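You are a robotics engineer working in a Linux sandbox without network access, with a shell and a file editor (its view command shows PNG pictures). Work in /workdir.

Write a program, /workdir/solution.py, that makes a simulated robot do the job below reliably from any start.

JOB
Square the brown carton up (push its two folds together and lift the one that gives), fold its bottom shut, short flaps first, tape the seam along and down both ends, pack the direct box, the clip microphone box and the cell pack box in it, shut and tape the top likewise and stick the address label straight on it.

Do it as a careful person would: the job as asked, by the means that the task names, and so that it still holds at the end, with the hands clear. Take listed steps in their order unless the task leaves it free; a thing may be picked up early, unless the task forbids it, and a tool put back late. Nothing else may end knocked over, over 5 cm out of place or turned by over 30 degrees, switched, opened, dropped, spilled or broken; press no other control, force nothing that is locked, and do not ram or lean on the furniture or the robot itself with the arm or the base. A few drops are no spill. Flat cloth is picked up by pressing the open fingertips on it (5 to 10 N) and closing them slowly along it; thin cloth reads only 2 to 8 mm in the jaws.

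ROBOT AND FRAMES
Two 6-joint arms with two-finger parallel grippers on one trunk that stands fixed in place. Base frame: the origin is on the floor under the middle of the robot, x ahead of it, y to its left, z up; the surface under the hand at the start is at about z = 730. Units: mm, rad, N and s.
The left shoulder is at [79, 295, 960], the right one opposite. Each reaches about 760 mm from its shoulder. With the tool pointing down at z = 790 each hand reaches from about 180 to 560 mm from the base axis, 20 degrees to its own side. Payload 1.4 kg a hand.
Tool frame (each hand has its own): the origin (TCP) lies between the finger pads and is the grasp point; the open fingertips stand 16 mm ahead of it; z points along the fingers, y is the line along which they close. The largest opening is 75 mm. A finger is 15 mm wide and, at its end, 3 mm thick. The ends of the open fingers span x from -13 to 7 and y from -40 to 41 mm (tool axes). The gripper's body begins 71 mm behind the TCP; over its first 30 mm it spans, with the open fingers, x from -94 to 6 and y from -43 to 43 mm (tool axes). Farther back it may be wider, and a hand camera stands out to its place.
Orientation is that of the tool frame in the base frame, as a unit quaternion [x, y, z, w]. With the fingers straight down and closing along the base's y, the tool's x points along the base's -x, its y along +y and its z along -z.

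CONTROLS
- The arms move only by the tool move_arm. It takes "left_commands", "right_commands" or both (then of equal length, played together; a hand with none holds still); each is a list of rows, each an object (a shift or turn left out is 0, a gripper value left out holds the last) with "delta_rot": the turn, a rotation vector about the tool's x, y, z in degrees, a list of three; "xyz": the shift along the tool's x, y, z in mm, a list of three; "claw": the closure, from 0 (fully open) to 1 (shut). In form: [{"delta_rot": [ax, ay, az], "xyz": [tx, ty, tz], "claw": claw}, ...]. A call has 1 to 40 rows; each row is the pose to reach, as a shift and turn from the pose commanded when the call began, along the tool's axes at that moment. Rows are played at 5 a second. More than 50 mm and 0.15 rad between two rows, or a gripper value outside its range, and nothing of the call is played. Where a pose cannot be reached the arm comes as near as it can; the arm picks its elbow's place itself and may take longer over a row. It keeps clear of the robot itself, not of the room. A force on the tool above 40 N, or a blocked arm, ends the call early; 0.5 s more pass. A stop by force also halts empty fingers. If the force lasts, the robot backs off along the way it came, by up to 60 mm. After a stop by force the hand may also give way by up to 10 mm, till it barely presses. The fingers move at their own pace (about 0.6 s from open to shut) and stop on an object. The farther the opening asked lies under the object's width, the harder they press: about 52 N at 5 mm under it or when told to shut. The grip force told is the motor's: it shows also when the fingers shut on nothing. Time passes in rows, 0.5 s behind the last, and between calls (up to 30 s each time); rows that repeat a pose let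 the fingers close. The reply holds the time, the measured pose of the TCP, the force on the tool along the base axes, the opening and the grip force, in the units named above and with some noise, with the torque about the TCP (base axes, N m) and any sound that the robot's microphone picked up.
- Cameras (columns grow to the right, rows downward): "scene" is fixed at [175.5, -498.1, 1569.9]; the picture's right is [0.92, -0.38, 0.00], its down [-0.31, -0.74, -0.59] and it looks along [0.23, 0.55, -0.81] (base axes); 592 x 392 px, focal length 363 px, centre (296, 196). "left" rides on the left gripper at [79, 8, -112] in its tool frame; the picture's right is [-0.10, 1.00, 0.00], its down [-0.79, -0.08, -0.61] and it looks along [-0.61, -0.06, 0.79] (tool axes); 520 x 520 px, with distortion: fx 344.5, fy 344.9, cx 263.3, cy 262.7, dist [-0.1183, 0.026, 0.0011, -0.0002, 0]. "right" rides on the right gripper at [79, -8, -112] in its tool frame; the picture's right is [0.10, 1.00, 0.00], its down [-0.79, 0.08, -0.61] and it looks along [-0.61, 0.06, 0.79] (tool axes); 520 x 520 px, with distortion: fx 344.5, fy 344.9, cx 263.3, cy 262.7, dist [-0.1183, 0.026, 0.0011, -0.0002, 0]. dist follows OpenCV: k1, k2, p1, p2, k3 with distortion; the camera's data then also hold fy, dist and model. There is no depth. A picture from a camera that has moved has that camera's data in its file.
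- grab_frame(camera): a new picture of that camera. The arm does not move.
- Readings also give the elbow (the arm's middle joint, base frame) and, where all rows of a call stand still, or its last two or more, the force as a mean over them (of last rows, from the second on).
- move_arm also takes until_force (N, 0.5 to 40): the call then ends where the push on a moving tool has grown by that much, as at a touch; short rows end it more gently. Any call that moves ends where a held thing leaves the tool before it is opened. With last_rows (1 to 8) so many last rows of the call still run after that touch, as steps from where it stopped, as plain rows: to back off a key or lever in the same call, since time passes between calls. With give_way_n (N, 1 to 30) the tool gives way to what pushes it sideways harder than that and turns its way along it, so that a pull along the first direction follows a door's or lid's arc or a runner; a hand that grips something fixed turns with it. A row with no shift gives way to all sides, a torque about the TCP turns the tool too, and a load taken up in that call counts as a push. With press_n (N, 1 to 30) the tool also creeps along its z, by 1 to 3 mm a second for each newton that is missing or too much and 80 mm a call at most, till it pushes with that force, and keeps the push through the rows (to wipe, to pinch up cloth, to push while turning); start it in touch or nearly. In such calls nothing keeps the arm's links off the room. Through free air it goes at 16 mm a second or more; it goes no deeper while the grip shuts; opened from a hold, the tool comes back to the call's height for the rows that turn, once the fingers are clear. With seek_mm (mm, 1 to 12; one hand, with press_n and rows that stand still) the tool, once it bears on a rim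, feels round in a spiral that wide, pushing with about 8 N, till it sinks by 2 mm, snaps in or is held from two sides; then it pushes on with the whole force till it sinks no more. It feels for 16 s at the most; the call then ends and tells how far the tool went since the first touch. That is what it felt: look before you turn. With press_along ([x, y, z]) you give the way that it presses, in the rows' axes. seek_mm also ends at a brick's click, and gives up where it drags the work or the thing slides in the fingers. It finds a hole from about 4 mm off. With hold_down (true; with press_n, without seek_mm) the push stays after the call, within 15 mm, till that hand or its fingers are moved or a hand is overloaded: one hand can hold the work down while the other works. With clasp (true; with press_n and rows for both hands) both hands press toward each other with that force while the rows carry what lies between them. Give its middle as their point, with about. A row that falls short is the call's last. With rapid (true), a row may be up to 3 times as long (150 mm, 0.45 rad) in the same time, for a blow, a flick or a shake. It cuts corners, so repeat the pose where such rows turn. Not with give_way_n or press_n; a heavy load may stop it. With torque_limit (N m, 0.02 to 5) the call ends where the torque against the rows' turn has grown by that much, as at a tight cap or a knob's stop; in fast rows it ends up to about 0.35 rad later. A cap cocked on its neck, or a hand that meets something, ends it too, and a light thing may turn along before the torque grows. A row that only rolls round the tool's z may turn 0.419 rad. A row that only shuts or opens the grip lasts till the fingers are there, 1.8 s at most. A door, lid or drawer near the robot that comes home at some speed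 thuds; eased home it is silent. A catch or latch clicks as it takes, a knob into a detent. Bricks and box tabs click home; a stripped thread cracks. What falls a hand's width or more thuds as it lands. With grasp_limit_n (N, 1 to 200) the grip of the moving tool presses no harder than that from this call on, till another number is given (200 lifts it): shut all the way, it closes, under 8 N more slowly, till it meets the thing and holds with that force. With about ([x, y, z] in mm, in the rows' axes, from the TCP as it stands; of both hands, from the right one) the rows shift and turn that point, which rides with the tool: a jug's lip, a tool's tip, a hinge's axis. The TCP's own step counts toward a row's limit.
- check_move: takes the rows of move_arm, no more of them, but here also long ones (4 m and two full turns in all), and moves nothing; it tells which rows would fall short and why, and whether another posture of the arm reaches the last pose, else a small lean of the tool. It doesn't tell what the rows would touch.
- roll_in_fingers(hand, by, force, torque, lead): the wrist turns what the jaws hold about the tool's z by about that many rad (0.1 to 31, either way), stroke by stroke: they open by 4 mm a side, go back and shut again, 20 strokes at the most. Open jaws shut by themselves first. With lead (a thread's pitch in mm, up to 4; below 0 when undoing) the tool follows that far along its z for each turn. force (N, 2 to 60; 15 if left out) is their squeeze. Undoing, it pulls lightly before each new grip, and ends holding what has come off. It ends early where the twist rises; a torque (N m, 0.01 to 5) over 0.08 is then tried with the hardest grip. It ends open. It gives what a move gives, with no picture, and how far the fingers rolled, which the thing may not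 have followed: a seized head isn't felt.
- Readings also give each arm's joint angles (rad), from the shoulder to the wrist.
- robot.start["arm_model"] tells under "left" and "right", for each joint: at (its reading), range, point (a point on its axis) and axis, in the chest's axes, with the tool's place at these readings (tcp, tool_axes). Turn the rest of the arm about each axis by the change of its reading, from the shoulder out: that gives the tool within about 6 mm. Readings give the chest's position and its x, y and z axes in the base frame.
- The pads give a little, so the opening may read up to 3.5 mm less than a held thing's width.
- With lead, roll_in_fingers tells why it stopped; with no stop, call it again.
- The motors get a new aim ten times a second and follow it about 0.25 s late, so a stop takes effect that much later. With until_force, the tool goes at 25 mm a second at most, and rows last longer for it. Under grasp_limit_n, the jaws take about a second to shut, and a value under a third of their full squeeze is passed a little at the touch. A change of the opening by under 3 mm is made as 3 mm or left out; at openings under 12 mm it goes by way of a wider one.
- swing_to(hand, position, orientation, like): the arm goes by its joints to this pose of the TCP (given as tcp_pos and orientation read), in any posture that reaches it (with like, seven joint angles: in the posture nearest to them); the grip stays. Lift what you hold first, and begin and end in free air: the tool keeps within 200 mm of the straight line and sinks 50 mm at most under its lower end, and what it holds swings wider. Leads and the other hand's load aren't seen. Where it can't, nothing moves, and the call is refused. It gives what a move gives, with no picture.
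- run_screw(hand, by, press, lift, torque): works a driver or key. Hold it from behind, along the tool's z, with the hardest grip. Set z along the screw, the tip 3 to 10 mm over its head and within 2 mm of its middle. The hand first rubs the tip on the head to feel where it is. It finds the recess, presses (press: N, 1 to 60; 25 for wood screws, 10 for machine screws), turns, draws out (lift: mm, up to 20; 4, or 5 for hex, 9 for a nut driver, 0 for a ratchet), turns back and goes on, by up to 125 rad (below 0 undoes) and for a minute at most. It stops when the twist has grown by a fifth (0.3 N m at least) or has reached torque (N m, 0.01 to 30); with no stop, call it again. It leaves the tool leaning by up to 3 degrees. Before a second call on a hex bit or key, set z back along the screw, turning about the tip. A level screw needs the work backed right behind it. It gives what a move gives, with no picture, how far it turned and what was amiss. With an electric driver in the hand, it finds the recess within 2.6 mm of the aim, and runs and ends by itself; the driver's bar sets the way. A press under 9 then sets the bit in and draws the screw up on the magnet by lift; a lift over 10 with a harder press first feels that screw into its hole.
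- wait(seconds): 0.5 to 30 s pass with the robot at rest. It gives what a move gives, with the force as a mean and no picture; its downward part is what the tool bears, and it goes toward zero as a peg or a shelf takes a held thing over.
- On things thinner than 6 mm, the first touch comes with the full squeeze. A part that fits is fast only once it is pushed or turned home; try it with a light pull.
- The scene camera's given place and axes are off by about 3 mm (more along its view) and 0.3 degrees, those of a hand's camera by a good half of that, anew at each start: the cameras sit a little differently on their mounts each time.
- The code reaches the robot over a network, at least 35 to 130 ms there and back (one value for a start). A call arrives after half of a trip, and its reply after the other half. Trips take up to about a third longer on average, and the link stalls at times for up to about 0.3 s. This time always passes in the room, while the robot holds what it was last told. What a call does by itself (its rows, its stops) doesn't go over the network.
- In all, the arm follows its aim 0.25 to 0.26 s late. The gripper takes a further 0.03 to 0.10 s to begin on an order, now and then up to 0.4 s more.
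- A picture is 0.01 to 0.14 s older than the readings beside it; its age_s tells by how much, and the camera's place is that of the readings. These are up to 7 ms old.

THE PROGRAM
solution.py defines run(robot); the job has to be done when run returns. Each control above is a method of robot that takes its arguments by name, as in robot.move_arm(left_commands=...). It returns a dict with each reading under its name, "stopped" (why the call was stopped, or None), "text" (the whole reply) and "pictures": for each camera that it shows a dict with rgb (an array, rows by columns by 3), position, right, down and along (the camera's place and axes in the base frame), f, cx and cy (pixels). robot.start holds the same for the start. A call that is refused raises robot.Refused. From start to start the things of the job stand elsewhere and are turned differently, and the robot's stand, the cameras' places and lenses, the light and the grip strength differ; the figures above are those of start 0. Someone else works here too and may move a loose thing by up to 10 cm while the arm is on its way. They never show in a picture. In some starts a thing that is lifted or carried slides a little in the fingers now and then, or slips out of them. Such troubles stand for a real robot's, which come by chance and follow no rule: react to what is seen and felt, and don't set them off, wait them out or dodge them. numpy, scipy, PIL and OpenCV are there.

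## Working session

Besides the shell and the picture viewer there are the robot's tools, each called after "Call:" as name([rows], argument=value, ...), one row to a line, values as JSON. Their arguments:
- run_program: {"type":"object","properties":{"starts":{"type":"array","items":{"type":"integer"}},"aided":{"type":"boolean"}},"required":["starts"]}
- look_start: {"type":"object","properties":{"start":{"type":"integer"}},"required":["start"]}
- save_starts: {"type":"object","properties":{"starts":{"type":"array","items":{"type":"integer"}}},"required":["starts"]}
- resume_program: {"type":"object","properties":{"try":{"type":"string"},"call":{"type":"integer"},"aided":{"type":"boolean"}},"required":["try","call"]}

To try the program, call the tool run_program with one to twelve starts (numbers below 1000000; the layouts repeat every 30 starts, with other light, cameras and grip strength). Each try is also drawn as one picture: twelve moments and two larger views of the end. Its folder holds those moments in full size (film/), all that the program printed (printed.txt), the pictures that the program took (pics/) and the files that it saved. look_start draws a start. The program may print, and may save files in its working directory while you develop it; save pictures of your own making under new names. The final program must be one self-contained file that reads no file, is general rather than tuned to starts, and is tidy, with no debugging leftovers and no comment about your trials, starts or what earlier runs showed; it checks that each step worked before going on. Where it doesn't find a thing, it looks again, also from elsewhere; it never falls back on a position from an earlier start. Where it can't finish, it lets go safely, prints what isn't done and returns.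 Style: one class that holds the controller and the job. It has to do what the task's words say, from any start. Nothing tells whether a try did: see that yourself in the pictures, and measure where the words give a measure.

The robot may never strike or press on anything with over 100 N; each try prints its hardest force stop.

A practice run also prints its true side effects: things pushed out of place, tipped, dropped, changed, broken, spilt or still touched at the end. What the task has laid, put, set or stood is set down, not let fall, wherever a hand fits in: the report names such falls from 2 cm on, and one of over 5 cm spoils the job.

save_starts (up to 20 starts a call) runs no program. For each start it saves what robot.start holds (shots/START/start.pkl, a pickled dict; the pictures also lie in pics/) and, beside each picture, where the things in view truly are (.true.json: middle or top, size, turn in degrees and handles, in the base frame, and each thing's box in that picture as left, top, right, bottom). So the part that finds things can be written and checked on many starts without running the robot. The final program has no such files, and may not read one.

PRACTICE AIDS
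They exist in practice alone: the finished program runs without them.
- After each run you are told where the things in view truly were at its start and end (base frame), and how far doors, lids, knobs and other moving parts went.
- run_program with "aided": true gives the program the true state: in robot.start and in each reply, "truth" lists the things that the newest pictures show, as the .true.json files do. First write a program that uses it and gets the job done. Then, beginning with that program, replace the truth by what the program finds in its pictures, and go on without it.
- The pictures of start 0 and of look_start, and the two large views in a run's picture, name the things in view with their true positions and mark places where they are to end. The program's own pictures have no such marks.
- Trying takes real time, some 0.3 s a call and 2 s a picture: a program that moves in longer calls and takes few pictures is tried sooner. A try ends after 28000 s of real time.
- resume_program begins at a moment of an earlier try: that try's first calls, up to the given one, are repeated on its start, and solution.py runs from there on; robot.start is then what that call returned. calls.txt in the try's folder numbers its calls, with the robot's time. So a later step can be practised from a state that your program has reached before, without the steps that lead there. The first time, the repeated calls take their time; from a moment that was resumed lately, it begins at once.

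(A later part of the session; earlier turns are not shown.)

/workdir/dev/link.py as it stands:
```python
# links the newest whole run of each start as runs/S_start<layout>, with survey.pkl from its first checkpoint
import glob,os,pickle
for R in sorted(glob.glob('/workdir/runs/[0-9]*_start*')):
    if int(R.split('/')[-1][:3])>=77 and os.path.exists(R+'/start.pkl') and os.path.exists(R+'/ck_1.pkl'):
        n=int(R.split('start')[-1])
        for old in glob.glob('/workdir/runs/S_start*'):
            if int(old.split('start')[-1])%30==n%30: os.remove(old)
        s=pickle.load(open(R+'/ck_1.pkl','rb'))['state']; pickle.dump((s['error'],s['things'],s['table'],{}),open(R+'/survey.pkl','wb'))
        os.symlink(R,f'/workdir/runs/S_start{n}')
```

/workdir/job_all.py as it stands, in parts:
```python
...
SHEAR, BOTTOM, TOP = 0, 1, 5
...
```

Call:
run_program(starts=[61,62,40,43,47,49], aided=true)

```text
start 61: the program crashed; ended at 94 s after 43 calls; force stops 0; side effects: none; picture: runs/081_start61/film.png
truly, at the start (base frame, mm): brown carton middle [422.0, -107.0, 732.0], turned 0.0 degrees; direct box middle [501.0, 58.0, 748.0], turned -10.0 degrees; brown carton inside top [422.0, -151.0, 803.0], turned 0.0 degrees; clip microphone box middle [306.0, 127.0, 746.0], turned -127.0 degrees; cell pack box middle [489.0, 185.0, 745.0], turned -161.0 degrees; address label middle [644.0, 152.0, 805.0], turned -113.0 degrees; brown carton left wall middle [392.0, -107.0, 738.0], turned to 2.0 degrees (shut 90.0, open 0.0); brown carton left bottom flap middle [392.0, -189.0, 738.0], turned to 0.0 degrees (shut 90.0, open 0.0); brown carton front bottom flap middle [423.0, -193.0, 732.0], turned to 0.0 degrees (shut 90.0, open 0.0);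 brown carton left top flap middle [392.0, -24.0, 738.0], turned to 0.0 degrees (shut 90.0, open 0.0); brown carton front top flap middle [422.0, -20.0, 732.0], turned to 0.0 degrees (shut 90.0, open 0.0); brown carton back wall middle [562.0, -106.0, 741.0], turned to 178.0 degrees (shut 90.0, open 0.0); brown carton back bottom flap middle [562.0, -193.0, 741.0], turned to 0.0 degrees (shut 90.0, open 0.0); brown carton back top flap middle [562.0, -20.0, 741.0], turned to 0.0 degrees (shut 90.0, open 0.0); blue tape gun middle [462.0, -462.0, 759.0], turned 31.0 degrees
truly, at the end (base frame, mm): brown carton middle [422.0, -107.0, 732.0], turned 0.0 degrees; direct box middle [501.0, 58.0, 748.0], turned -10.0 degrees; brown carton inside top [422.0, -151.0, 803.0], turned 0.0 degrees; clip microphone box middle [306.0, 127.0, 746.0], turned -127.0 degrees; cell pack box middle [489.0, 185.0, 745.0], turned -161.0 degrees; address label middle [644.0, 152.0, 805.0], turned -113.0 degrees
truly, parts that move: brown carton left wall turns from 90 (shut) to 0 (open) degrees: 2 at the start, 2 to 2 on the way, 2 at the end; brown carton left bottom flap turns from 90 (shut) to 0 (open) degrees: 0 at the start, 0 to 0 on the way, 0 at the end; brown carton front bottom flap turns from 90 (shut) to 0 (open) degrees: 0 at the start, 0 to 0 on the way, 0 at the end; brown carton left top flap turns from 90 (shut) to 0 (open) degrees: 0 at the start, 0 to 0 on the way, 0 at the end; brown carton front top flap turns from 90 (shut) to 0 (open) degrees: 0 at the start, 0 to 0 on the way, 0 at the end; brown carton back wall turns from 90 (shut) to 0 (open) degrees: 178 at the start, 178 to 178 on the way, 178 at the end; brown carton back bottom flap turns from 90 (shut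) to 0 (open) degrees: 0 at the start, 0 to 0 on the way, 0 at the end; brown carton back top flap turns from 90 (shut) to 0 (open) degrees: 0 at the start, 0 to 0 on the way, 0 at the end
Traceback (most recent call last):
  File "solution.py", line 2469, in run
    try: d.work()
         ~~~~~~^^
  File "solution.py", line 2342, in work
    while steps and self.attempt(*steps[0]):
                    ~~~~~~~~~~~~^^^^^^^^^^^
  File "solution.py", line 2447, in attempt
    return super().attempt(name, run)
           ~~~~~~~~~~~~~~~^^^^^^^^^^^
  File "solution.py", line 2334, in attempt
    step()
    ~~~~^^
  File "solution.py", line 2441, in run
    try: step()
         ~~~~^^
  File "solution.py", line 2278, in prepare
    self.ready_gun()
    ~~~~~~~~~~~~~~^^
  File "solution.py", line 1605, in ready_gun
    if worth(self.room_for(gun, reserved), gun) < min(self.gun_worth - 6, 6):
       ~~~~~^^^^^^^^^^^^^^^^^^^^^^^^^^^^^^^^^^^
  File "solution.py", line 1603, in worth
    return min(room, self.grip_ease('right', placed, [GUN_WORK], 66)[0], 20)
                     ~~~~~~~~~~~~~~^^^^^^^^^^^^^^^^^^^^^^^^^^^^^^^^^
  File "solution.py", line 1496, in grip_ease
    flat = ['carton'] * (self.things['carton'].shape[SHEAR] < 20)
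           ~~~~~~~~~~~^~~~~~~~~~~~~~~~~~~~~~~~~~~~~~~~~~~~~~~~~~~
TypeError: can't multiply sequence by non-int of type 'numpy.bool'

start 62: the program crashed; ended at 96 s after 43 calls; force stops 0; side effects: none; picture: runs/081_start62/film.png
truly, at the start (base frame, mm): brown carton middle [375.0, -211.0, 732.0], turned 63.0 degrees; direct box middle [496.0, 145.0, 748.0], turned -172.0 degrees; brown carton inside top [414.0, -232.0, 803.0], turned 63.0 degrees; clip microphone box middle [360.0, 142.0, 746.0], turned 49.0 degrees; cell pack box middle [607.0, -166.0, 745.0], turned 123.0 degrees; address label middle [635.0, 45.0, 805.0], turned -108.0 degrees; brown carton left top flap middle [287.0, -200.0, 738.0], turned to 0.0 degrees (shut 90.0, open 0.0); brown carton left wall middle [361.0, -238.0, 738.0], turned to 2.0 degrees (shut 90.0, open 0.0); brown carton front top flap middle [298.0, -172.0, 732.0], turned to 0.0 degrees (shut 90.0, open 0.0); brown carton left bottom flap middle [434.0, -276.0, 738.0], turned to 0.0 degrees (shut 90.0, open 0.0); brown carton front bottom flap middle [451.0, -251.0, 732.0], turned to 0.0 degrees (shut 90.0, open 0.0); brown carton back wall middle [439.0, -87.0, 741.0], turned to 178.0 degrees (shut 90.0, open 0.0); brown carton back top flap middle [362.0, -47.0, 741.0], turned to 0.0 degrees (shut 90.0, open 0.0); brown carton back bottom flap middle [515.0, -127.0, 741.0], turned to 0.0 degrees (shut 90.0, open 0.0); blue tape gun middle [485.0, -507.0, 759.0], turned 11.0 degrees
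truly, at the end (base frame, mm): direct box middle [496.0, 145.0, 748.0], turned -172.0 degrees; brown carton inside top [414.0, -232.0, 803.0], turned 63.0 degrees; clip microphone box middle [360.0, 142.0, 746.0], turned 49.0 degrees; cell pack box middle [607.0, -166.0, 745.0], turned 123.0 degrees; address label middle [635.0, 45.0, 805.0], turned -108.0 degrees
truly, parts that move: brown carton left top flap turns from 90 (shut) to 0 (open) degrees: 0 at the start, 0 to 0 on the way, 0 at the end; brown carton left wall turns from 90 (shut) to 0 (open) degrees: 2 at the start, 2 to 2 on the way, 2 at the end; brown carton front top flap turns from 90 (shut) to 0 (open) degrees: 0 at the start, 0 to 0 on the way, 0 at the end; brown carton left bottom flap turns from 90 (shut) to 0 (open) degrees: 0 at the start, 0 to 0 on the way, 0 at the end; brown carton front bottom flap turns from 90 (shut) to 0 (open) degrees: 0 at the start, 0 to 0 on the way, 0 at the end; brown carton back wall turns from 90 (shut) to 0 (open) degrees: 178 at the start, 178 to 178 on the way, 178 at the end; brown carton back top flap turns from 90 (shut) to 0 (open) degrees: 0 at the start, 0 to 0 on the way, 0 at the end; brown carton back bottom flap turns from 90 (shut) to 0 (open) degrees: 0 at the start, 0 to 0 on the way, 0 at the end
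Traceback (most recent call last):
  File "solution.py", line 2469, in run
    try: d.work()
         ~~~~~~^^
  File "solution.py", line 2342, in work
    while steps and self.attempt(*steps[0]):
                    ~~~~~~~~~~~~^^^^^^^^^^^
  File "solution.py", line 2447, in attempt
    return super().attempt(name, run)
           ~~~~~~~~~~~~~~~^^^^^^^^^^^
  File "solution.py", line 2334, in attempt
    step()
    ~~~~^^
  File "solution.py", line 2441, in run
    try: step()
         ~~~~^^
  File "solution.py", line 2278, in prepare
    self.ready_gun()
    ~~~~~~~~~~~~~~^^
  File "solution.py", line 1605, in ready_gun
    if worth(self.room_for(gun, reserved), gun) < min(self.gun_worth - 6, 6):
       ~~~~~^^^^^^^^^^^^^^^^^^^^^^^^^^^^^^^^^^^
  File "solution.py", line 1603, in worth
    return min(room, self.grip_ease('right', placed, [GUN_WORK], 66)[0], 20)
                     ~~~~~~~~~~~~~~^^^^^^^^^^^^^^^^^^^^^^^^^^^^^^^^^
  File "solution.py", line 1496, in grip_ease
    flat = ['carton'] * (self.things['carton'].shape[SHEAR] < 20)
           ~~~~~~~~~~~^~~~~~~~~~~~~~~~~~~~~~~~~~~~~~~~~~~~~~~~~~~
TypeError: can't multiply sequence by non-int of type 'numpy.bool'

start 40: the program crashed; ended at 94 s after 43 calls; force stops 0; side effects: none; picture: runs/081_start40/film.png
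truly, at the start (base frame, mm): brown carton middle [427.0, -242.0, 732.0], turned -19.0 degrees; direct box middle [379.0, -25.0, 748.0], turned 11.0 degrees; brown carton inside top [413.0, -284.0, 803.0], turned -19.0 degrees; clip microphone box middle [342.0, 203.0, 746.0], turned -67.0 degrees; cell pack box middle [592.0, -77.0, 745.0], turned -14.0 degrees; address label middle [647.0, 62.0, 805.0], turned -99.0 degrees; brown carton left bottom flap middle [372.0, -310.0, 738.0], turned to 0.0 degrees (shut 90.0, open 0.0); brown carton left wall middle [399.0, -232.0, 738.0], turned to 2.0 degrees (shut 90.0, open 0.0); brown carton front bottom flap middle [400.0, -324.0, 732.0], turned to 0.0 degrees (shut 90.0, open 0.0); brown carton left top flap middle [426.0, -154.0, 738.0], turned to 0.0 degrees (shut 90.0, open 0.0); brown carton front top flap middle [455.0, -160.0, 732.0], turned to 0.0 degrees (shut 90.0, open 0.0); brown carton back bottom flap middle [532.0, -369.0, 741.0], turned to 0.0 degrees (shut 90.0, open 0.0); brown carton back wall middle [560.0, -287.0, 741.0], turned to 178.0 degrees (shut 90.0, open 0.0); brown carton back top flap middle [588.0, -206.0, 741.0], turned to 0.0 degrees (shut 90.0, open 0.0)
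truly, at the end (base frame, mm): brown carton middle [427.0, -242.0, 732.0], turned -19.0 degrees; direct box middle [379.0, -25.0, 748.0], turned 11.0 degrees; brown carton inside top [413.0, -284.0, 803.0], turned -19.0 degrees; clip microphone box middle [342.0, 203.0, 746.0], turned -67.0 degrees; cell pack box middle [592.0, -77.0, 745.0], turned -14.0 degrees; address label middle [647.0, 62.0, 805.0], turned -99.0 degrees
truly, parts that move: brown carton left bottom flap turns from 90 (shut) to 0 (open) degrees: 0 at the start, 0 to 0 on the way, 0 at the end; brown carton left wall turns from 90 (shut) to 0 (open) degrees: 2 at the start, 2 to 2 on the way, 2 at the end; brown carton front bottom flap turns from 90 (shut) to 0 (open) degrees: 0 at the start, 0 to 0 on the way, 0 at the end; brown carton left top flap turns from 90 (shut) to 0 (open) degrees: 0 at the start, 0 to 0 on the way, 0 at the end; brown carton front top flap turns from 90 (shut) to 0 (open) degrees: 0 at the start, 0 to 0 on the way, 0 at the end; brown carton back bottom flap turns from 90 (shut) to 0 (open) degrees: 0 at the start, 0 to 0 on the way, 0 at the end; brown carton back wall turns from 90 (shut) to 0 (open) degrees: 178 at the start, 178 to 178 on the way, 178 at the end; brown carton back top flap turns from 90 (shut) to 0 (open) degrees: 0 at the start, 0 to 0 on the way, 0 at the end
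Traceback (most recent call last):
  File "solution.py", line 2469, in run
    try: d.work()
         ~~~~~~^^
  File "solution.py", line 2342, in work
    while steps and self.attempt(*steps[0]):
                    ~~~~~~~~~~~~^^^^^^^^^^^
  File "solution.py", line 2447, in attempt
    return super().attempt(name, run)
           ~~~~~~~~~~~~~~~^^^^^^^^^^^
  File "solution.py", line 2334, in attempt
    step()
    ~~~~^^
  File "solution.py", line 2441, in run
    try: step()
         ~~~~^^
  File "solution.py", line 2278, in prepare
    self.ready_gun()
    ~~~~~~~~~~~~~~^^
  File "solution.py", line 1605, in ready_gun
    if worth(self.room_for(gun, reserved), gun) < min(self.gun_worth - 6, 6):
       ~~~~~^^^^^^^^^^^^^^^^^^^^^^^^^^^^^^^^^^^
  File "solution.py", line 1603, in worth
    return min(room, self.grip_ease('right', placed, [GUN_WORK], 66)[0], 20)
                     ~~~~~~~~~~~~~~^^^^^^^^^^^^^^^^^^^^^^^^^^^^^^^^^
  File "solution.py", line 1496, in grip_ease
    flat = ['carton'] * (self.things['carton'].shape[SHEAR] < 20)
           ~~~~~~~~~~~^~~~~~~~~~~~~~~~~~~~~~~~~~~~~~~~~~~~~~~~~~~
TypeError: can't multiply sequence by non-int of type 'numpy.bool'

start 43: the program crashed; ended at 97 s after 43 calls; force stops 0; side effects: none; picture: runs/081_start43/film.png
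truly, at the start (base frame, mm): direct box middle [438.0, -60.0, 748.0], turned -179.0 degrees; brown carton inside top [455.0, -220.0, 803.0], turned -96.0 degrees; clip microphone box middle [414.0, 84.0, 746.0], turned 46.0 degrees; cell pack box middle [601.0, 45.0, 745.0], turned -2.0 degrees; address label middle [721.0, -46.0, 805.0], turned -90.0 degrees; brown carton back bottom flap middle [399.0, -354.0, 741.0], turned to 0.0 degrees (shut 90.0, open 0.0); brown carton front bottom flap middle [413.0, -215.0, 732.0], turned to 0.0 degrees (shut 90.0, open 0.0); brown carton back wall middle [485.0, -363.0, 741.0], turned to 178.0 degrees (shut 90.0, open 0.0); brown carton left bottom flap middle [420.0, -186.0, 738.0], turned to 0.0 degrees (shut 90.0, open 0.0); brown carton left wall middle [502.0, -194.0, 738.0], turned to 2.0 degrees (shut 90.0, open 0.0); brown carton back top flap middle [570.0, -373.0, 741.0], turned to 0.0 degrees (shut 90.0, open 0.0); brown carton front top flap middle [585.0, -233.0, 732.0], turned to 0.0 degrees (shut 90.0, open 0.0); brown carton left top flap middle [584.0, -203.0, 738.0], turned to 0.0 degrees (shut 90.0, open 0.0); blue tape gun middle [562.0, -622.0, 759.0], turned 10.0 degrees
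truly, at the end (base frame, mm): brown carton middle [499.0, -224.0, 732.0], turned -96.0 degrees; direct box middle [438.0, -60.0, 748.0], turned -179.0 degrees; brown carton inside top [455.0, -220.0, 803.0], turned -96.0 degrees; clip microphone box middle [414.0, 84.0, 746.0], turned 46.0 degrees; cell pack box middle [601.0, 45.0, 745.0], turned -2.0 degrees; address label middle [721.0, -46.0, 805.0], turned -90.0 degrees
truly, parts that move: brown carton back bottom flap turns from 90 (shut) to 0 (open) degrees: 0 at the start, 0 to 0 on the way, 0 at the end; brown carton front bottom flap turns from 90 (shut) to 0 (open) degrees: 0 at the start, 0 to 0 on the way, 0 at the end; brown carton back wall turns from 90 (shut) to 0 (open) degrees: 178 at the start, 178 to 178 on the way, 178 at the end; brown carton left bottom flap turns from 90 (shut) to 0 (open) degrees: 0 at the start, 0 to 0 on the way, 0 at the end; brown carton left wall turns from 90 (shut) to 0 (open) degrees: 2 at the start, 2 to 2 on the way, 2 at the end; brown carton back top flap turns from 90 (shut) to 0 (open) degrees: 0 at the start, 0 to 0 on the way, 0 at the end; brown carton front top flap turns from 90 (shut) to 0 (open) degrees: 0 at the start, 0 to 0 on the way, 0 at the end; brown carton left top flap turns from 90 (shut) to 0 (open) degrees: 0 at the start, 0 to 0 on the way, 0 at the end
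Traceback (most recent call last):
  File "solution.py", line 2469, in run
    try: d.work()
         ~~~~~~^^
  File "solution.py", line 2342, in work
    while steps and self.attempt(*steps[0]):
                    ~~~~~~~~~~~~^^^^^^^^^^^
  File "solution.py", line 2447, in attempt
    return super().attempt(name, run)
           ~~~~~~~~~~~~~~~^^^^^^^^^^^
  File "solution.py", line 2334, in attempt
    step()
    ~~~~^^
  File "solution.py", line 2441, in run
    try: step()
         ~~~~^^
  File "solution.py", line 2278, in prepare
    self.ready_gun()
    ~~~~~~~~~~~~~~^^
  File "solution.py", line 1605, in ready_gun
    if worth(self.room_for(gun, reserved), gun) < min(self.gun_worth - 6, 6):
       ~~~~~^^^^^^^^^^^^^^^^^^^^^^^^^^^^^^^^^^^
  File "solution.py", line 1603, in worth
    return min(room, self.grip_ease('right', placed, [GUN_WORK], 66)[0], 20)
                     ~~~~~~~~~~~~~~^^^^^^^^^^^^^^^^^^^^^^^^^^^^^^^^^
  File "solution.py", line 1496, in grip_ease
    flat = ['carton'] * (self.things['carton'].shape[SHEAR] < 20)
           ~~~~~~~~~~~^~~~~~~~~~~~~~~~~~~~~~~~~~~~~~~~~~~~~~~~~~~
TypeError: can't multiply sequence by non-int of type 'numpy.bool'

start 47: the program crashed; ended at 96 s after 43 calls; force stops 0; side effects: none; picture: runs/081_start47/film.png
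truly, at the start (base frame, mm): brown carton middle [397.0, -239.0, 732.0], turned -6.0 degrees; direct box middle [473.0, 82.0, 748.0], turned 82.0 degrees; brown carton inside top [392.0, -284.0, 803.0], turned -6.0 degrees; clip microphone box middle [375.0, 55.0, 746.0], turned 99.0 degrees; cell pack box middle [451.0, -54.0, 745.0], turned -3.0 degrees; address label middle [571.0, 57.0, 805.0], turned -86.0 degrees; brown carton left wall middle [367.0, -236.0, 738.0], turned to 2.0 degrees (shut 90.0, open 0.0); brown carton left bottom flap middle [358.0, -318.0, 738.0], turned to 0.0 degrees (shut 90.0, open 0.0); brown carton front bottom flap middle [388.0, -325.0, 732.0], turned to 0.0 degrees (shut 90.0, open 0.0); brown carton left top flap middle [377.0, -154.0, 738.0], turned to 0.0 degrees (shut 90.0, open 0.0); brown carton front top flap middle [407.0, -153.0, 732.0], turned to 0.0 degrees (shut 90.0, open 0.0); brown carton back wall middle [536.0, -255.0, 741.0], turned to 178.0 degrees (shut 90.0, open 0.0); brown carton back bottom flap middle [527.0, -341.0, 741.0], turned to 0.0 degrees (shut 90.0, open 0.0); brown carton back top flap middle [546.0, -169.0, 741.0], turned to 0.0 degrees (shut 90.0, open 0.0); blue tape gun middle [494.0, -592.0, 759.0], turned 29.0 degrees
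truly, at the end (base frame, mm): direct box middle [473.0, 82.0, 748.0], turned 82.0 degrees; brown carton inside top [392.0, -284.0, 803.0], turned -6.0 degrees; clip microphone box middle [375.0, 55.0, 746.0], turned 99.0 degrees; cell pack box middle [451.0, -54.0, 745.0], turned -3.0 degrees; address label middle [571.0, 57.0, 805.0], turned -86.0 degrees
truly, parts that move: brown carton left wall turns from 90 (shut) to 0 (open) degrees: 2 at the start, 2 to 2 on the way, 2 at the end; brown carton left bottom flap turns from 90 (shut) to 0 (open) degrees: 0 at the start, 0 to 0 on the way, 0 at the end; brown carton front bottom flap turns from 90 (shut) to 0 (open) degrees: 0 at the start, 0 to 0 on the way, 0 at the end; brown carton left top flap turns from 90 (shut) to 0 (open) degrees: 0 at the start, 0 to 0 on the way, 0 at the end; brown carton front top flap turns from 90 (shut) to 0 (open) degrees: 0 at the start, 0 to 0 on the way, 0 at the end; brown carton back wall turns from 90 (shut) to 0 (open) degrees: 178 at the start, 178 to 178 on the way, 178 at the end; brown carton back bottom flap turns from 90 (shut) to 0 (open) degrees: 0 at the start, 0 to 0 on the way, 0 at the end; brown carton back top flap turns from 90 (shut) to 0 (open) degrees: 0 at the start, 0 to 0 on the way, 0 at the end
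Traceback (most recent call last):
  File "solution.py", line 2469, in run
    try: d.work()
         ~~~~~~^^
  File "solution.py", line 2342, in work
    while steps and self.attempt(*steps[0]):
                    ~~~~~~~~~~~~^^^^^^^^^^^
  File "solution.py", line 2447, in attempt
    return super().attempt(name, run)
           ~~~~~~~~~~~~~~~^^^^^^^^^^^
  File "solution.py", line 2334, in attempt
    step()
    ~~~~^^
  File "solution.py", line 2441, in run
    try: step()
         ~~~~^^
  File "solution.py", line 2278, in prepare
    self.ready_gun()
    ~~~~~~~~~~~~~~^^
  File "solution.py", line 1605, in ready_gun
    if worth(self.room_for(gun, reserved), gun) < min(self.gun_worth - 6, 6):
       ~~~~~^^^^^^^^^^^^^^^^^^^^^^^^^^^^^^^^^^^
  File "solution.py", line 1603, in worth
    return min(room, self.grip_ease('right', placed, [GUN_WORK], 66)[0], 20)
                     ~~~~~~~~~~~~~~^^^^^^^^^^^^^^^^^^^^^^^^^^^^^^^^^
  File "solution.py", line 1496, in grip_ease
    flat = ['carton'] * (self.things['carton'].shape[SHEAR] < 20)
           ~~~~~~~~~~~^~~~~~~~~~~~~~~~~~~~~~~~~~~~~~~~~~~~~~~~~~~
TypeError: can't multiply sequence by non-int of type 'numpy.bool'

start 49: the program crashed; ended at 98 s after 43 calls; force stops 0; side effects: none; picture: runs/081_start49/film.png
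truly, at the start (base frame, mm): brown carton middle [470.0, -167.0, 732.0], turned -74.0 degrees; direct box middle [503.0, 94.0, 748.0], turned 171.0 degrees; brown carton inside top [427.0, -179.0, 803.0], turned -74.0 degrees; clip microphone box middle [401.0, 42.0, 746.0], turned 97.0 degrees; cell pack box middle [650.0, 32.0, 745.0], turned -141.0 degrees; address label middle [745.0, 45.0, 805.0], turned -94.0 degrees; brown carton left bottom flap middle [382.0, -161.0, 738.0], turned to 0.0 degrees (shut 90.0, open 0.0); brown carton front bottom flap middle [387.0, -191.0, 732.0], turned to 0.0 degrees (shut 90.0, open 0.0); brown carton left wall middle [461.0, -138.0, 738.0], turned to 2.0 degrees (shut 90.0, open 0.0); brown carton back bottom flap middle [425.0, -325.0, 741.0], turned to 0.0 degrees (shut 90.0, open 0.0); brown carton right bottom flap middle [438.0, -353.0, 734.0], turned to -0.0 degrees (shut 90.0, open 0.0); brown carton left top flap middle [541.0, -115.0, 738.0], turned to 0.0 degrees (shut 90.0, open 0.0); brown carton back wall middle [508.0, -301.0, 741.0], turned to 178.0 degrees (shut 90.0, open 0.0); brown carton front top flap middle [553.0, -143.0, 732.0], turned to 0.0 degrees (shut 90.0, open 0.0); brown carton right wall middle [517.0, -330.0, 734.0], turned to 2.0 degrees (shut 90.0, open 0.0); brown carton back top flap middle [591.0, -277.0, 741.0], turned to 0.0 degrees (shut 90.0, open 0.0)
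truly, at the end (base frame, mm): brown carton middle [470.0, -167.0, 732.0], turned -74.0 degrees; direct box middle [503.0, 94.0, 748.0], turned 171.0 degrees; brown carton inside top [427.0, -179.0, 803.0], turned -74.0 degrees; clip microphone box middle [401.0, 42.0, 746.0], turned 97.0 degrees; cell pack box middle [650.0, 32.0, 745.0], turned -141.0 degrees; address label middle [745.0, 45.0, 805.0], turned -94.0 degrees
truly, parts that move: brown carton left bottom flap turns from 90 (shut) to 0 (open) degrees: 0 at the start, 0 to 0 on the way, 0 at the end; brown carton front bottom flap turns from 90 (shut) to 0 (open) degrees: 0 at the start, 0 to 0 on the way, 0 at the end; brown carton left wall turns from 90 (shut) to 0 (open) degrees: 2 at the start, 2 to 2 on the way, 2 at the end; brown carton back bottom flap turns from 90 (shut) to 0 (open) degrees: 0 at the start, 0 to 0 on the way, 0 at the end; brown carton right bottom flap turns from 90 (shut) to 0 (open) degrees: -0 at the start, -0 to -0 on the way, -0 at the end; brown carton left top flap turns from 90 (shut) to 0 (open) degrees: 0 at the start, 0 to 0 on the way, 0 at the end; brown carton back wall turns from 90 (shut) to 0 (open) degrees: 178 at the start, 178 to 178 on the way, 178 at the end; brown carton front top flap turns from 90 (shut) to 0 (open) degrees: 0 at the start, 0 to 0 on the way, 0 at the end
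Traceback (most recent call last):
  File "solution.py", line 2469, in run
    try: d.work()
         ~~~~~~^^
  File "solution.py", line 2342, in work
    while steps and self.attempt(*steps[0]):
                    ~~~~~~~~~~~~^^^^^^^^^^^
  File "solution.py", line 2447, in attempt
    return super().attempt(name, run)
           ~~~~~~~~~~~~~~~^^^^^^^^^^^
  File "solution.py", line 2334, in attempt
    step()
    ~~~~^^
  File "solution.py", line 2441, in run
    try: step()
         ~~~~^^
  File "solution.py", line 2278, in prepare
    self.ready_gun()
    ~~~~~~~~~~~~~~^^
  File "solution.py", line 1605, in ready_gun
    if worth(self.room_for(gun, reserved), gun) < min(self.gun_worth - 6, 6):
       ~~~~~^^^^^^^^^^^^^^^^^^^^^^^^^^^^^^^^^^^
  File "solution.py", line 1603, in worth
    return min(room, self.grip_ease('right', placed, [GUN_WORK], 66)[0], 20)
                     ~~~~~~~~~~~~~~^^^^^^^^^^^^^^^^^^^^^^^^^^^^^^^^^
  File "solution.py", line 1496, in grip_ease
    flat = ['carton'] * (self.things['carton'].shape[SHEAR] < 20)
           ~~~~~~~~~~~^~~~~~~~~~~~~~~~~~~~~~~~~~~~~~~~~~~~~~~~~~~
TypeError: can't multiply sequence by non-int of type 'numpy.bool'
```

```bash
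cd /workdir; cat dev/env.sh; wc -l src/*.py; cat src/e_handling.py
```

```text
export OMP_NUM_THREADS=1 OPENBLAS_NUM_THREADS=1 PYTHONPATH=$PYTHONPATH:/workdir/dev; cd /workdir/dev
   289 src/a_geometry.py
    93 src/a_pictures.py
   127 src/a_poses.py
   334 src/b_motion.py
   420 src/c_vision.py
   160 src/d_stations.py
   281 src/e_handling.py
   292 src/f_carton.py
   106 src/g_tape.py
   169 src/h_pack.py
    80 src/i_work.py
     4 src/z_run.py
  2355 total

    # ------------------------------------------------------------------------------- taking and setting down

    def holding(self, hand, width):
        return abs(self.reply[hand + '_width'] - width) < 9 and self.reply[hand + '_gripper_force'] > 4

    def bearing_load(self, hand, pose, *loads):
        """The aim for a pose with the weight of what the hand holds, and further loads."""
        thing = self.load(hand)
        if thing:
            weight = 3.5 if thing.name == 'gun' else 1.5
            loads += ((compose(compose(pose, thing.grip), (vec(25 * (thing.name == 'gun'), 0, 0), np.eye(3)))[0], weight * UP),)
        return self.pushing(hand, pose, *loads) if loads else pose

    def check_grip(self, hand):
        """Looks whether the hand's load has slid between the pads, and if so measures how it lies now."""
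        thing = self.load(hand)
        if not self.holding(hand, thing.girth):
            raise RuntimeError(f'the {thing.name} has left the hand')
        views, old = [self.picture(hand)], copy.copy(thing)
        self.fit([thing], views, (12, 6, 4), spread=(8, 2, 3, 1, 4, 3))
        if thing.match < 0.5:
            p, R = self.pose(hand)
            swings = [turn(R[:, 1] * np.radians(angle)) for angle in (0, -20, 20, -45, 45)]
            starts = [(p + swing @ (old.p + along * old.R[:, 0] - p), swing @ old.R)
                      for swing in swings for along in (0, -30, 30, 60, 90)]
            self.fit_best(thing, views + [self.picture('scene')], starts, spread=(20, 2, 12, 1, 10, 3))
        slid = np.linalg.norm(thing.p - old.p) > 4 or angle_between(thing.R, old.R) > 6
        if not slid or thing.match < 0.5 or thing.doubt > 12:
            thing.p, thing.R, thing.grip = old.p, old.R, old.grip

    def take(self, hand, name, grip, girth, force):
        """Takes a thing from the table with a grip given in its frame, and lifts it."""
        thing, opening = self.things[name], opening_for(name, girth)

        def at(up):
            return shifted(compose((thing.p, thing.R), grip), up * UP)

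        self.approach(name, lambda: {hand: at(60)}, {hand: opening})
        self.move({hand: at(22)}, hold=1)
        self.move({hand: shifted(at(0), self.settle(hand, at(22)))}, step=10, hold=1)
        self.grip(hand, 0, grasp_limit_n=force)
        lifts = at(12), at(LIFT)
        thing.holder, thing.girth, thing.origin = hand, girth, (thing.p, thing.R)
        self.homes.setdefault(name, thing.origin)
        measured = compose(invert(self.pose(hand)), thing.origin)[0]
        thing.grip = vec(measured[0], invert(grip)[0][1], measured[2]), invert(grip)[1]
        if not self.holding(hand, girth):
            raise RuntimeError(f'the fingers have missed the {name}')
        self.move({hand: [self.bearing_load(hand, pose) for pose in lifts]}, step=12, hold=2)
        self.check_grip(hand)
        return thing

    def set_down(self, hand, place):
        """Sets the hand's load down on the table with a pose, and leaves it."""
        thing = self.load(hand)

        def at(up):
            return shifted(compose(place, invert(thing.grip)), up * UP)

        self.travel(hand, self.bearing_load(hand, at(LIFT)), hold=2)
        self.check_grip(hand)
        self.move({hand: self.bearing_load(hand, at(12))}, step=15, hold=1)
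        self.move({hand: at(-1)}, step=5, hold=2)
        self.grip(hand, opening_for(thing.name, thing.girth))
        thing.holder, thing.p, thing.R = None, *place
        self.move({hand: at(60)}, hold=1)
        self.glance(thing.name)

    def grip_ease(self, hand, thing, grips, opening):
        """For each grip, how easily a hand gets to a thing with it and away again."""
        poses = [shifted(compose((thing.p, thing.R), grip), up * UP) for grip in grips for up in (0, 60)]
        flat = ['carton'] * (self.things['carton'].shape[SHEAR] < 20)
        ease = self.ease(hand, poses, opening, (thing.name, 'table', *flat))
        ground = [(p + hand_balls(hand, opening)[:12, :3] @ R.T)[:, 2].min() - TABLE - 20 for p, R in poses[::2]]
        return np.minimum(ease.reshape(-1, 2).min(1), ground)

    # -------------------------------------------------------------------------------------- clearing the way

    def packing_pose(self, name, c, Y, up):
        """The left tool's pose, and the box's, with a box so high over its place in the upright carton."""
        (x, y), offset, lean = PACKING[name]
        box = self.things[name]
        tilt = rx(np.interp(up, (95, 185), (0, -12))) @ ry(np.interp(up, (14, 185), (lean, 0)))
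        place = c + Y @ vec(x, y, box.parts[0].half[2] - 45 + up), Y @ tilt @ rz(90)
        return compose(place, box_grip(box, 180, 0, offset, 11)[0]), place

    def packing_grips(self, box):
        return [box_grip(box, yaw, 0, PACKING[box.name][1], 11)[0] for yaw in (180, 0)]

    def readiness(self, box):
        """How easily the left hand could take a box for packing, with the open carton at its packing place."""
        present = self.things['carton']
        self.things['carton'] = self.posed_carton(UPRIGHT, *self.stations['pack'], np.r_[90, [90] * 4, -40, -40, 0, 0])
        ease = self.grip_ease('left', box, self.packing_grips(box), 2 * box.parts[0].half[1] + 20).max()
        self.things['carton'] = present
        return ease

    def transfer_plan(self, hand, box, places):
        """The best (worth, grip, girth, place) to take a box to one of some (worth, box) places with a hand."""
        yaws = range(0, 360, 90 if box.parts[0].half[0] < 32 else 180)
        grips = [box_grip(box, yaw, pitch, 0, 18) + (abs(pitch),)
                 for yaw in yaws for pitch in (0, 12, -12, 24, -24, 36, -36, 45, -45, 52, -52, 60, -60)]
        opening = min(WIDEST, max(girth for _, girth, _ in grips) + 20)
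        start = self.grip_ease(hand, box, [grip for grip, _, _ in grips], opening)
        usable = [k for k in np.argsort(-start)[:8] if start[k] > -1]
        plans = []
        for worth, place in places[:40] if usable else []:
            for spin in yaws if len(yaws) == 2 else (0, 180):
                turned = copy.copy(place)
                turned.R = place.R @ rz(spin)
                end = self.grip_ease(hand, turned, [grips[k][0] for k in usable], opening)
                plans += [(min(start[k], there, 12) + worth - 0.05 * grips[k][2], *grips[k][:2], (turned.p, turned.R))
                          for k, there in zip(usable, end) if there > -1]
        return max(plans, key=lambda plan: plan[0], default=None)

    def transfer(self, hand, name, plan):
        self.take(hand, name, *plan[1:3], 25)
        self.set_down(hand, plan[3])

    def parking_places(self, box, reserved):
        """Places for a box that are out of the way and handy for packing, the best first."""
        places = self.free_places(box, reserved, range(230, 560, 30), range(170, 520, 30), range(0, 180, 30))
        places = sorted(places, key=lambda place: -min(place[0], 25))[:160]
        places = [(min(room, self.readiness(moved), 20) + 0.02 * moved.p[1], moved) for room, moved in places]
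        return sorted(places, key=lambda place: -place[0])

    def park_boxes(self):
        """Moves each box that is in the way, or not handy for packing, to the left."""
        reserved = self.reserved(self.stations if self.things['carton'].shape[SHEAR] < 20 else ['pack'])
        waiting = [name for name in BOXES if name not in self.packed]
        for _ in range(3 * len(waiting) + 1):
            state = {name: min(self.room_for(self.things[name], reserved), self.readiness(self.things[name]))
                     for name in waiting}
            for name in sorted(waiting, key=lambda name: -self.things[name].p[1]):
                box = self.things[name]
                if state[name] > 8:
                    continue
                places = [place for place in self.parking_places(box, reserved) if place[0] > state[name] + 12]
                plan = self.transfer_plan('left', box, places)
                if plan:
                    self.transfer('left', name, plan)
                    break
                plan = self.relay_plan(box) if places else None
                if plan:
                    self.transfer('right', name, plan)
                    self.rest('right')
                    break
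            else:
                return

    def relay_plan(self, box):
        """A plan for the right hand to bring a box to where the left one gets it well."""
        points = np.vstack([lattice(piece, 40) for piece in parts_of(self.things['carton'])])
        places = self.free_places(box, np.c_[points, np.full(len(points), 8)], range(280, 620, 40), range(-160, 240, 40),
                                  range(0, 180, 45))
        grips = [box_grip(box, yaw, pitch, 0, 18)[0] for yaw in (0, 180) for pitch in (0, 24)]
        places = [(min(room, self.grip_ease('left', moved, grips, WIDEST).max(), 12) - 0.01 * moved.p[1], moved)
                  for room, moved in places if room > 5 and np.linalg.norm(moved.p - box.p) > 50]
        return self.transfer_plan('right', box, sorted([p for p in places if p[0] > 4], key=lambda place: -place[0]))

    def carrying(self, place):
        """The ease of the best grip for carrying the gun to a place, and that grip."""
        gun, there = self.things['gun'], copy.copy(self.things['gun'])
        there.p, there.R = place
        ease = np.minimum(self.grip_ease('right', gun, GUN_CARRY, 66), self.grip_ease('right', there, GUN_CARRY, 66))
        best = np.argmax(np.minimum(ease, 14) - 0.5 * np.arange(len(ease)))
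        return ease[best], GUN_CARRY[best]

    def carry_gun(self, place):
        self.take('right', 'gun', self.carrying(place)[1], 22, 200)
        self.set_down('right', place)

    def ready_gun(self):
        """Turns the gun to where the right hand can take it for work, clear of the carton's stations."""
        gun = self.things['gun']
        reserved = self.reserved(self.stations if self.things['carton'].shape[SHEAR] < 20 else ['tape'])

        def worth(room, placed):
            return min(room, self.grip_ease('right', placed, [GUN_WORK], 66)[0], 20)

        if worth(self.room_for(gun, reserved), gun) < min(self.gun_worth - 6, 6):
            places = self.free_places(gun, reserved, range(300, 600, 30), range(-680, -330, 30), range(20, 120, 10))
            places = sorted([(worth(*place), place[1]) for place in places], key=lambda place: -place[0])[:60]
            places = [(min(value, self.carrying((placed.p, placed.R))[0] + 8), placed) for value, placed in places]
            value, best = max(places, default=(-99, None),
                              key=lambda place: place[0] - 0.01 * np.linalg.norm(place[1].p - gun.p))
            if value < -5:
                raise RuntimeError('there is no place for the gun')
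            self.carry_gun((best.p, best.R))
            self.gun_worth = value
            self.rest('right')

    def return_gun(self):
        home = self.homes['gun']
        for _ in range(3):
            gun = self.look('gun')
            if np.linalg.norm(gun.p - home[0]) < 20 and angle_between(gun.R, home[1]) < 10:
                return
            self.carry_gun(home)
        raise RuntimeError('the gun is not back in its place')

    # --------------------------------------------------------------------------------- moving the flat carton

    def drag_way(self):
        """The poses through which the flat carton best gets past the other things to its squaring place."""
        (c, Y), (goal, heading) = self.frame(), self.stations['square']
        start, end = vec(*c[:2], 0), vec(*goal[:2], wrap(bearing(heading[:, 0]) - bearing(Y[:, 0])))
        rim = lattice(part((0, 0, 0), (121, 171, 0)), 30)
        rim = rim[(np.abs(rim[:, :2]) > (120, 170)).any(1)]
        obstacles, plans = self.obstacles(('table', 'carton')), []
        turning = [start[:2], (start + end)[:2] / 2]
        turning += [end[:2] + by for by in itertools.product(range(-120, 61, 30), range(-90, 91, 45))]
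        for place, shares in itertools.product(turning, ((0, 1), (0.5, 0.5))):
            stops = [start] + [vec(*place, share * end[2]) for share in shares] + [end]
            legs = [np.linalg.norm((b - a) * (1, 1, 3)) for a, b in zip(stops, stops[1:])]
            way = np.vstack([start] + [np.linspace(a, b, 1 + int(np.ceil(leg / 15)))[1:]
                                       for a, b, leg in zip(stops, stops[1:], legs)])
            middles, axes = np.c_[way[:, :2], np.full(len(way), TABLE + 10)], rz(way[:, 2]) @ Y
            rims = middles[:, None] + rim @ np.swapaxes(axes, 1, 2)
            room = np.minimum(gaps(np.concatenate([rims, 0 * rims[..., :1]], -1), obstacles),
                              self.on_table(middles[:, None]) - 60)
            plans.append((sum(legs) + (np.maximum(18 - room, 0) ** 2).sum() / 4, list(zip(middles, axes))))
        return min(plans, key=lambda plan: plan[0])[1]

    def drag_holds(self, way):
        """How easily the hands lead the flat carton along a way, and each one's spot on it, heading and roll."""
        Y, plans = way[len(way) // 2][1], []
        for slant, shift in itertools.product((0, -20, 20, -40, 40), ((0, 0, 0), (-40, 0, 0), (0, 40, 0), (40, 0, 0))):
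            holds, eases, postures = {}, [], {}
            for hand in HANDS:
                spot = np.clip((shift + rz(slant) @ vec(0, 90 * SIDE[hand], 0)) @ Y, (-100, -150, 0), (100, 150, 0))
                points = np.array([c + A @ spot for c, A in (way[0], way[len(way) // 2], way[-1])])
                points = np.vstack([points, points[::2] + 40 * UP])
                leans = list(itertools.product(-SIDE[hand] * vec(80, 60, 40, 20), (0, -40, 40)))
                ease = self.ease(hand, [on_top(point, *lean) for lean in leans for point in points], 0, ('table', 'carton'))
                ease = np.minimum(ease.reshape(len(leans), -1).min(1), 20) - 0.1 * np.arange(len(leans))
                holds[hand] = spot, *leans[ease.argmax()]
                postures[hand] = np.array([self.inverse(hand, on_top(point, *holds[hand][1:])) for point in points])
                eases += [ease.max(), self.on_table(points) - 10]
            if min(eases) > -10:
                eases.append(ball_gaps(*[self.balls(hand, postures[hand], 0) for hand in HANDS]).min() - 20)
            plans.append((min(eases) - 0.05 * (abs(slant) + np.abs(shift).sum()), holds))
        return max(plans, key=lambda plan: plan[0])

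    def drag(self, way, holds):
        """Presses both hands' fingertips on the flat carton and leads it along a way."""
        def point(hand, k):
            return way[k][0] + way[k][1] @ holds[hand][0]

        def aim(hand, k, force, up=0):
            slide = point(hand, k) - point(hand, max(k - 1, 0))
            load = point(hand, k), force * (0.4 * slide / max(np.linalg.norm(slide), 2) - UP)
            return self.pushing(hand, on_top(load[0] + up * UP, *holds[hand][1:]), load)

        for hand in HANDS:
            self.travel(hand, aim(hand, 0, 0, 40), 0, hold=2)
        before, last = points_of(self.things['carton']), len(way) - 1
        self.glance('carton')
        if np.abs(points_of(self.things['carton']) - before).mean() < 6:
            self.move_both(aim, (0, 0, 6), step=12)
            self.move_both(aim, (0, 3, -1), step=4, hold=2)
            self.move_both(aim, *[(k, 3, -1) for k in range(len(way))], step=8, hold=2)
            self.set_carton(LYING, *way[last], self.things['carton'].shape)
            self.move_both(aim, (last, 0, 8), (last, 0, 40), step=12, hold=1)

    def move_flat_carton(self):
        """Drags the flat carton, stroke by stroke, till it lies well for squaring."""
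        wanted = min(self.comfort('square', *self.stations['square']) - 4, 10)
        for _ in range(10):
            self.look('carton')
            way = self.drag_way()
            if len(way) < 2 or self.comfort('square', *self.frame()) > wanted:
                return
            way = [pose for pose in way if angle_between(pose[1], way[0][1]) < 62]
            for count in (len(way), len(way) * 2 // 3, len(way) // 3):
                ease, holds = self.drag_holds(way[:max(count, 2)])
                if ease > 6:
                    break
            self.drag(way[:max(count, 2)], holds)
        raise RuntimeError('the flat carton does not come to its place')
```

```bash
cd /workdir; python3 - <<'E'
import re
p='src/e_handling.py'
s=open(p).read()
s=s.replace("""        flat = ['carton'] * (self.things['carton'].shape[SHEAR] < 20)
        ease = self.ease(hand, poses, opening, (thing.name, 'table', *flat))""","""        flat = ('carton',) if self.things['carton'].shape[SHEAR] < 20 else ()
        ease = self.ease(hand, poses, opening, (thing.name, 'table', *flat))""")
open(p,'w').write(s)
E
. /workdir/dev/env.sh; nproc; python3 link.py; ls ../runs | grep '^S_' | tr '\n' ' '; cat dry2.py
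```

```text
1
S_start0 S_start12 S_start22 S_start33 S_start34 S_start35 S_start36 S_start38 S_start39 S_start40 S_start43 S_start44 S_start46 S_start47 S_start49 S_start61 S_start62 # kinematic dry run of the whole job from saved surveys: python3 dry2.py 'RUNGLOB' [-v]
from off import *
import traceback
V='-v' in sys.argv
STAGES='take set_down drag raise_fold overfold square tip_by_flap tip_by_clasp slide fold_short_flaps fold_long_flaps bend_flaps_out hold_flaps lay_tape tape pack_box pick_label lay_label label'.split()
def fmt(c,Y): return f"({c[0]:.0f},{c[1]:.0f},{bearing(Y[:,0]):.0f})"
class Dry(Packer):
    def joints(self,hand): return self.aim[hand] if hasattr(self,'worst') else super().joints(hand)
    def where(self): return next((f.name for f in traceback.extract_stack()[::-1] if f.name in STAGES),'-')
    def call(self,*a,**k):
        for t in self.things.values():
            if t.holder: t.p,t.R=compose(self.pose(t.holder),t.grip)
    def note(self,key,v): self.worst[key]=min(self.worst.get(key,99),v)
    def play(self,postures,width=None,hold=0,**o):
        w=self.where(); n=len(next(iter(postures.values())))
        Q={h:np.array(postures[h]) if h in postures else np.tile(self.aim[h],(n,1)) for h in HANDS}
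        for h in postures:
            self.aim[h]=postures[h][-1]
            if width and h in width: self.width[h]=float(np.atleast_1d(width[h])[-1])
            if traceback.extract_stack()[-2].name=='move':
                held=[t.name for t in self.things.values() if t.holder]
                skip=['table','carton',*self.packed]+(['feeder'] if w=='pick_label' else [])+([min([t for t in self.things.values() if t.name in('gun',*BOXES)],key=lambda t:np.linalg.norm(t.p-self.pose(h)[0])).name] if w in('take','set_down') else [])
                cl=self.clearance(h,Q[h],skip); q=Q[h][cl.argmin()]; who=''
                if cl.min()<3:
                    B=self.balls(h,q); G={t.name[:3]:gaps(B,parts_of(t,True)) for t in self.things.values() if t.name not in skip and not t.holder}; G['plat']=gaps(B,PLATFORM); G['self']=cl.min()+.01; who=min(G,key=G.get)
                self.note(w+':'+h[0]+'c'+who,cl.min()+5)
        self.note(w+':arms',ball_gaps(self.balls('left',Q['left'],load=None),self.balls('right',Q['right'],load=None)).min()+ARMS)
        self.call()
    def posture(self,hand,pose):
        s=slack(self.inverse(hand,pose)); self.note(self.where()+':'+hand[0]+'s',100*s+3)
        return super().posture(hand,pose) if s>-.12 else self.aim[hand]
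    def glance(self,*a,**k): return True
    def review(self): pass
    def check_grip(self,hand): pass
    def in_carton(self,n): return True
    def label_on_feeder(self,c): return len(c)>1
    def label_on_carton(self): return 0,0
    def holding(self,*a): return True
    def heard(self,s,since): return s=='rip' or self.things['gun'].p[1]>self.frame()[0][1]+200
    def lagging(self,*a): return 0
    def seat_in_folds(self):
        self.approach('carton', lambda: {hand: at_fold(hand, *self.frame(), 10, 60) for hand in HANDS}, FOLD_WIDTH)
        self.move_both(lambda h:at_fold(h,*self.frame(),0,FOLD_HEIGHT[h]),()); self.edge={hand: Packer.spot(self,hand, FOLD_SPOT[hand]) for hand in HANDS}; return self.edge
    def spot(self,h,*a): return self.edge[h] if self.where()=='raise_fold' else super().spot(h,*a)
    def take(self,hand,name,*a): self.ops+=hand[0]+name[0]+name[1]+' '; return super().take(hand,name,*a)
    def slide(self,p): self.ops+='slide '; super().slide(p)
    def tip_by_flap(self,p): self.ops+='fork '; super().tip_by_flap(p)
    def drag(self,w,h): self.ops+='d'+fmt(*w[-1]); return super().drag(w,h)
    def __getattr__(self,k): raise AttributeError(k)
ARMS=25
def one(R):
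    class Rb: start=pickle.load(open(R+'/start.pkl','rb')); Refused=KeyError
    P=Dry(Rb); P.worst={}; P.ops=''; P.reply={**P.reply,'right_width':3,'left_width':3}
    P.error,P.things,P.table,T=pickle.load(open(R+'/survey.pkl','rb')); P.unseen=[part(P.table.p+P.table.R@vec(780,0,0),(100,1500,900),P.table.R)]
    P.aim={h:P.resting(h) for h in HANDS}; t=time.process_time(); o=''
    for name,step in P.steps()[1:]+[('',P.finish)]:
        try: step()
        except RuntimeError as e: o=f" FAIL {e} {[f.name for f in traceback.extract_tb(e.__traceback__)[1:]]}"; break
    return f"{R.split('start')[-1]:>2} {time.process_time()-t:.0f}s "+' '.join(k[0]+fmt(*v) for k,v in P.stations.items())+' '+P.ops*V+' '.join(f'{k}{v:.0f}' for k,v in P.worst.items() if v<(8 if V else 0))+o
if __name__=='__main__':
    from multiprocessing import Pool
    RR=sorted([r for r in glob.glob('/workdir/runs/'+sys.argv[1]) if glob.glob(r+'/survey.pkl')],key=lambda r:int(r.split('start')[-1])%30)
    for o in (map(one,RR) if len(RR)==1 else Pool(2).imap(one,RR)): print(o,flush=True)
```

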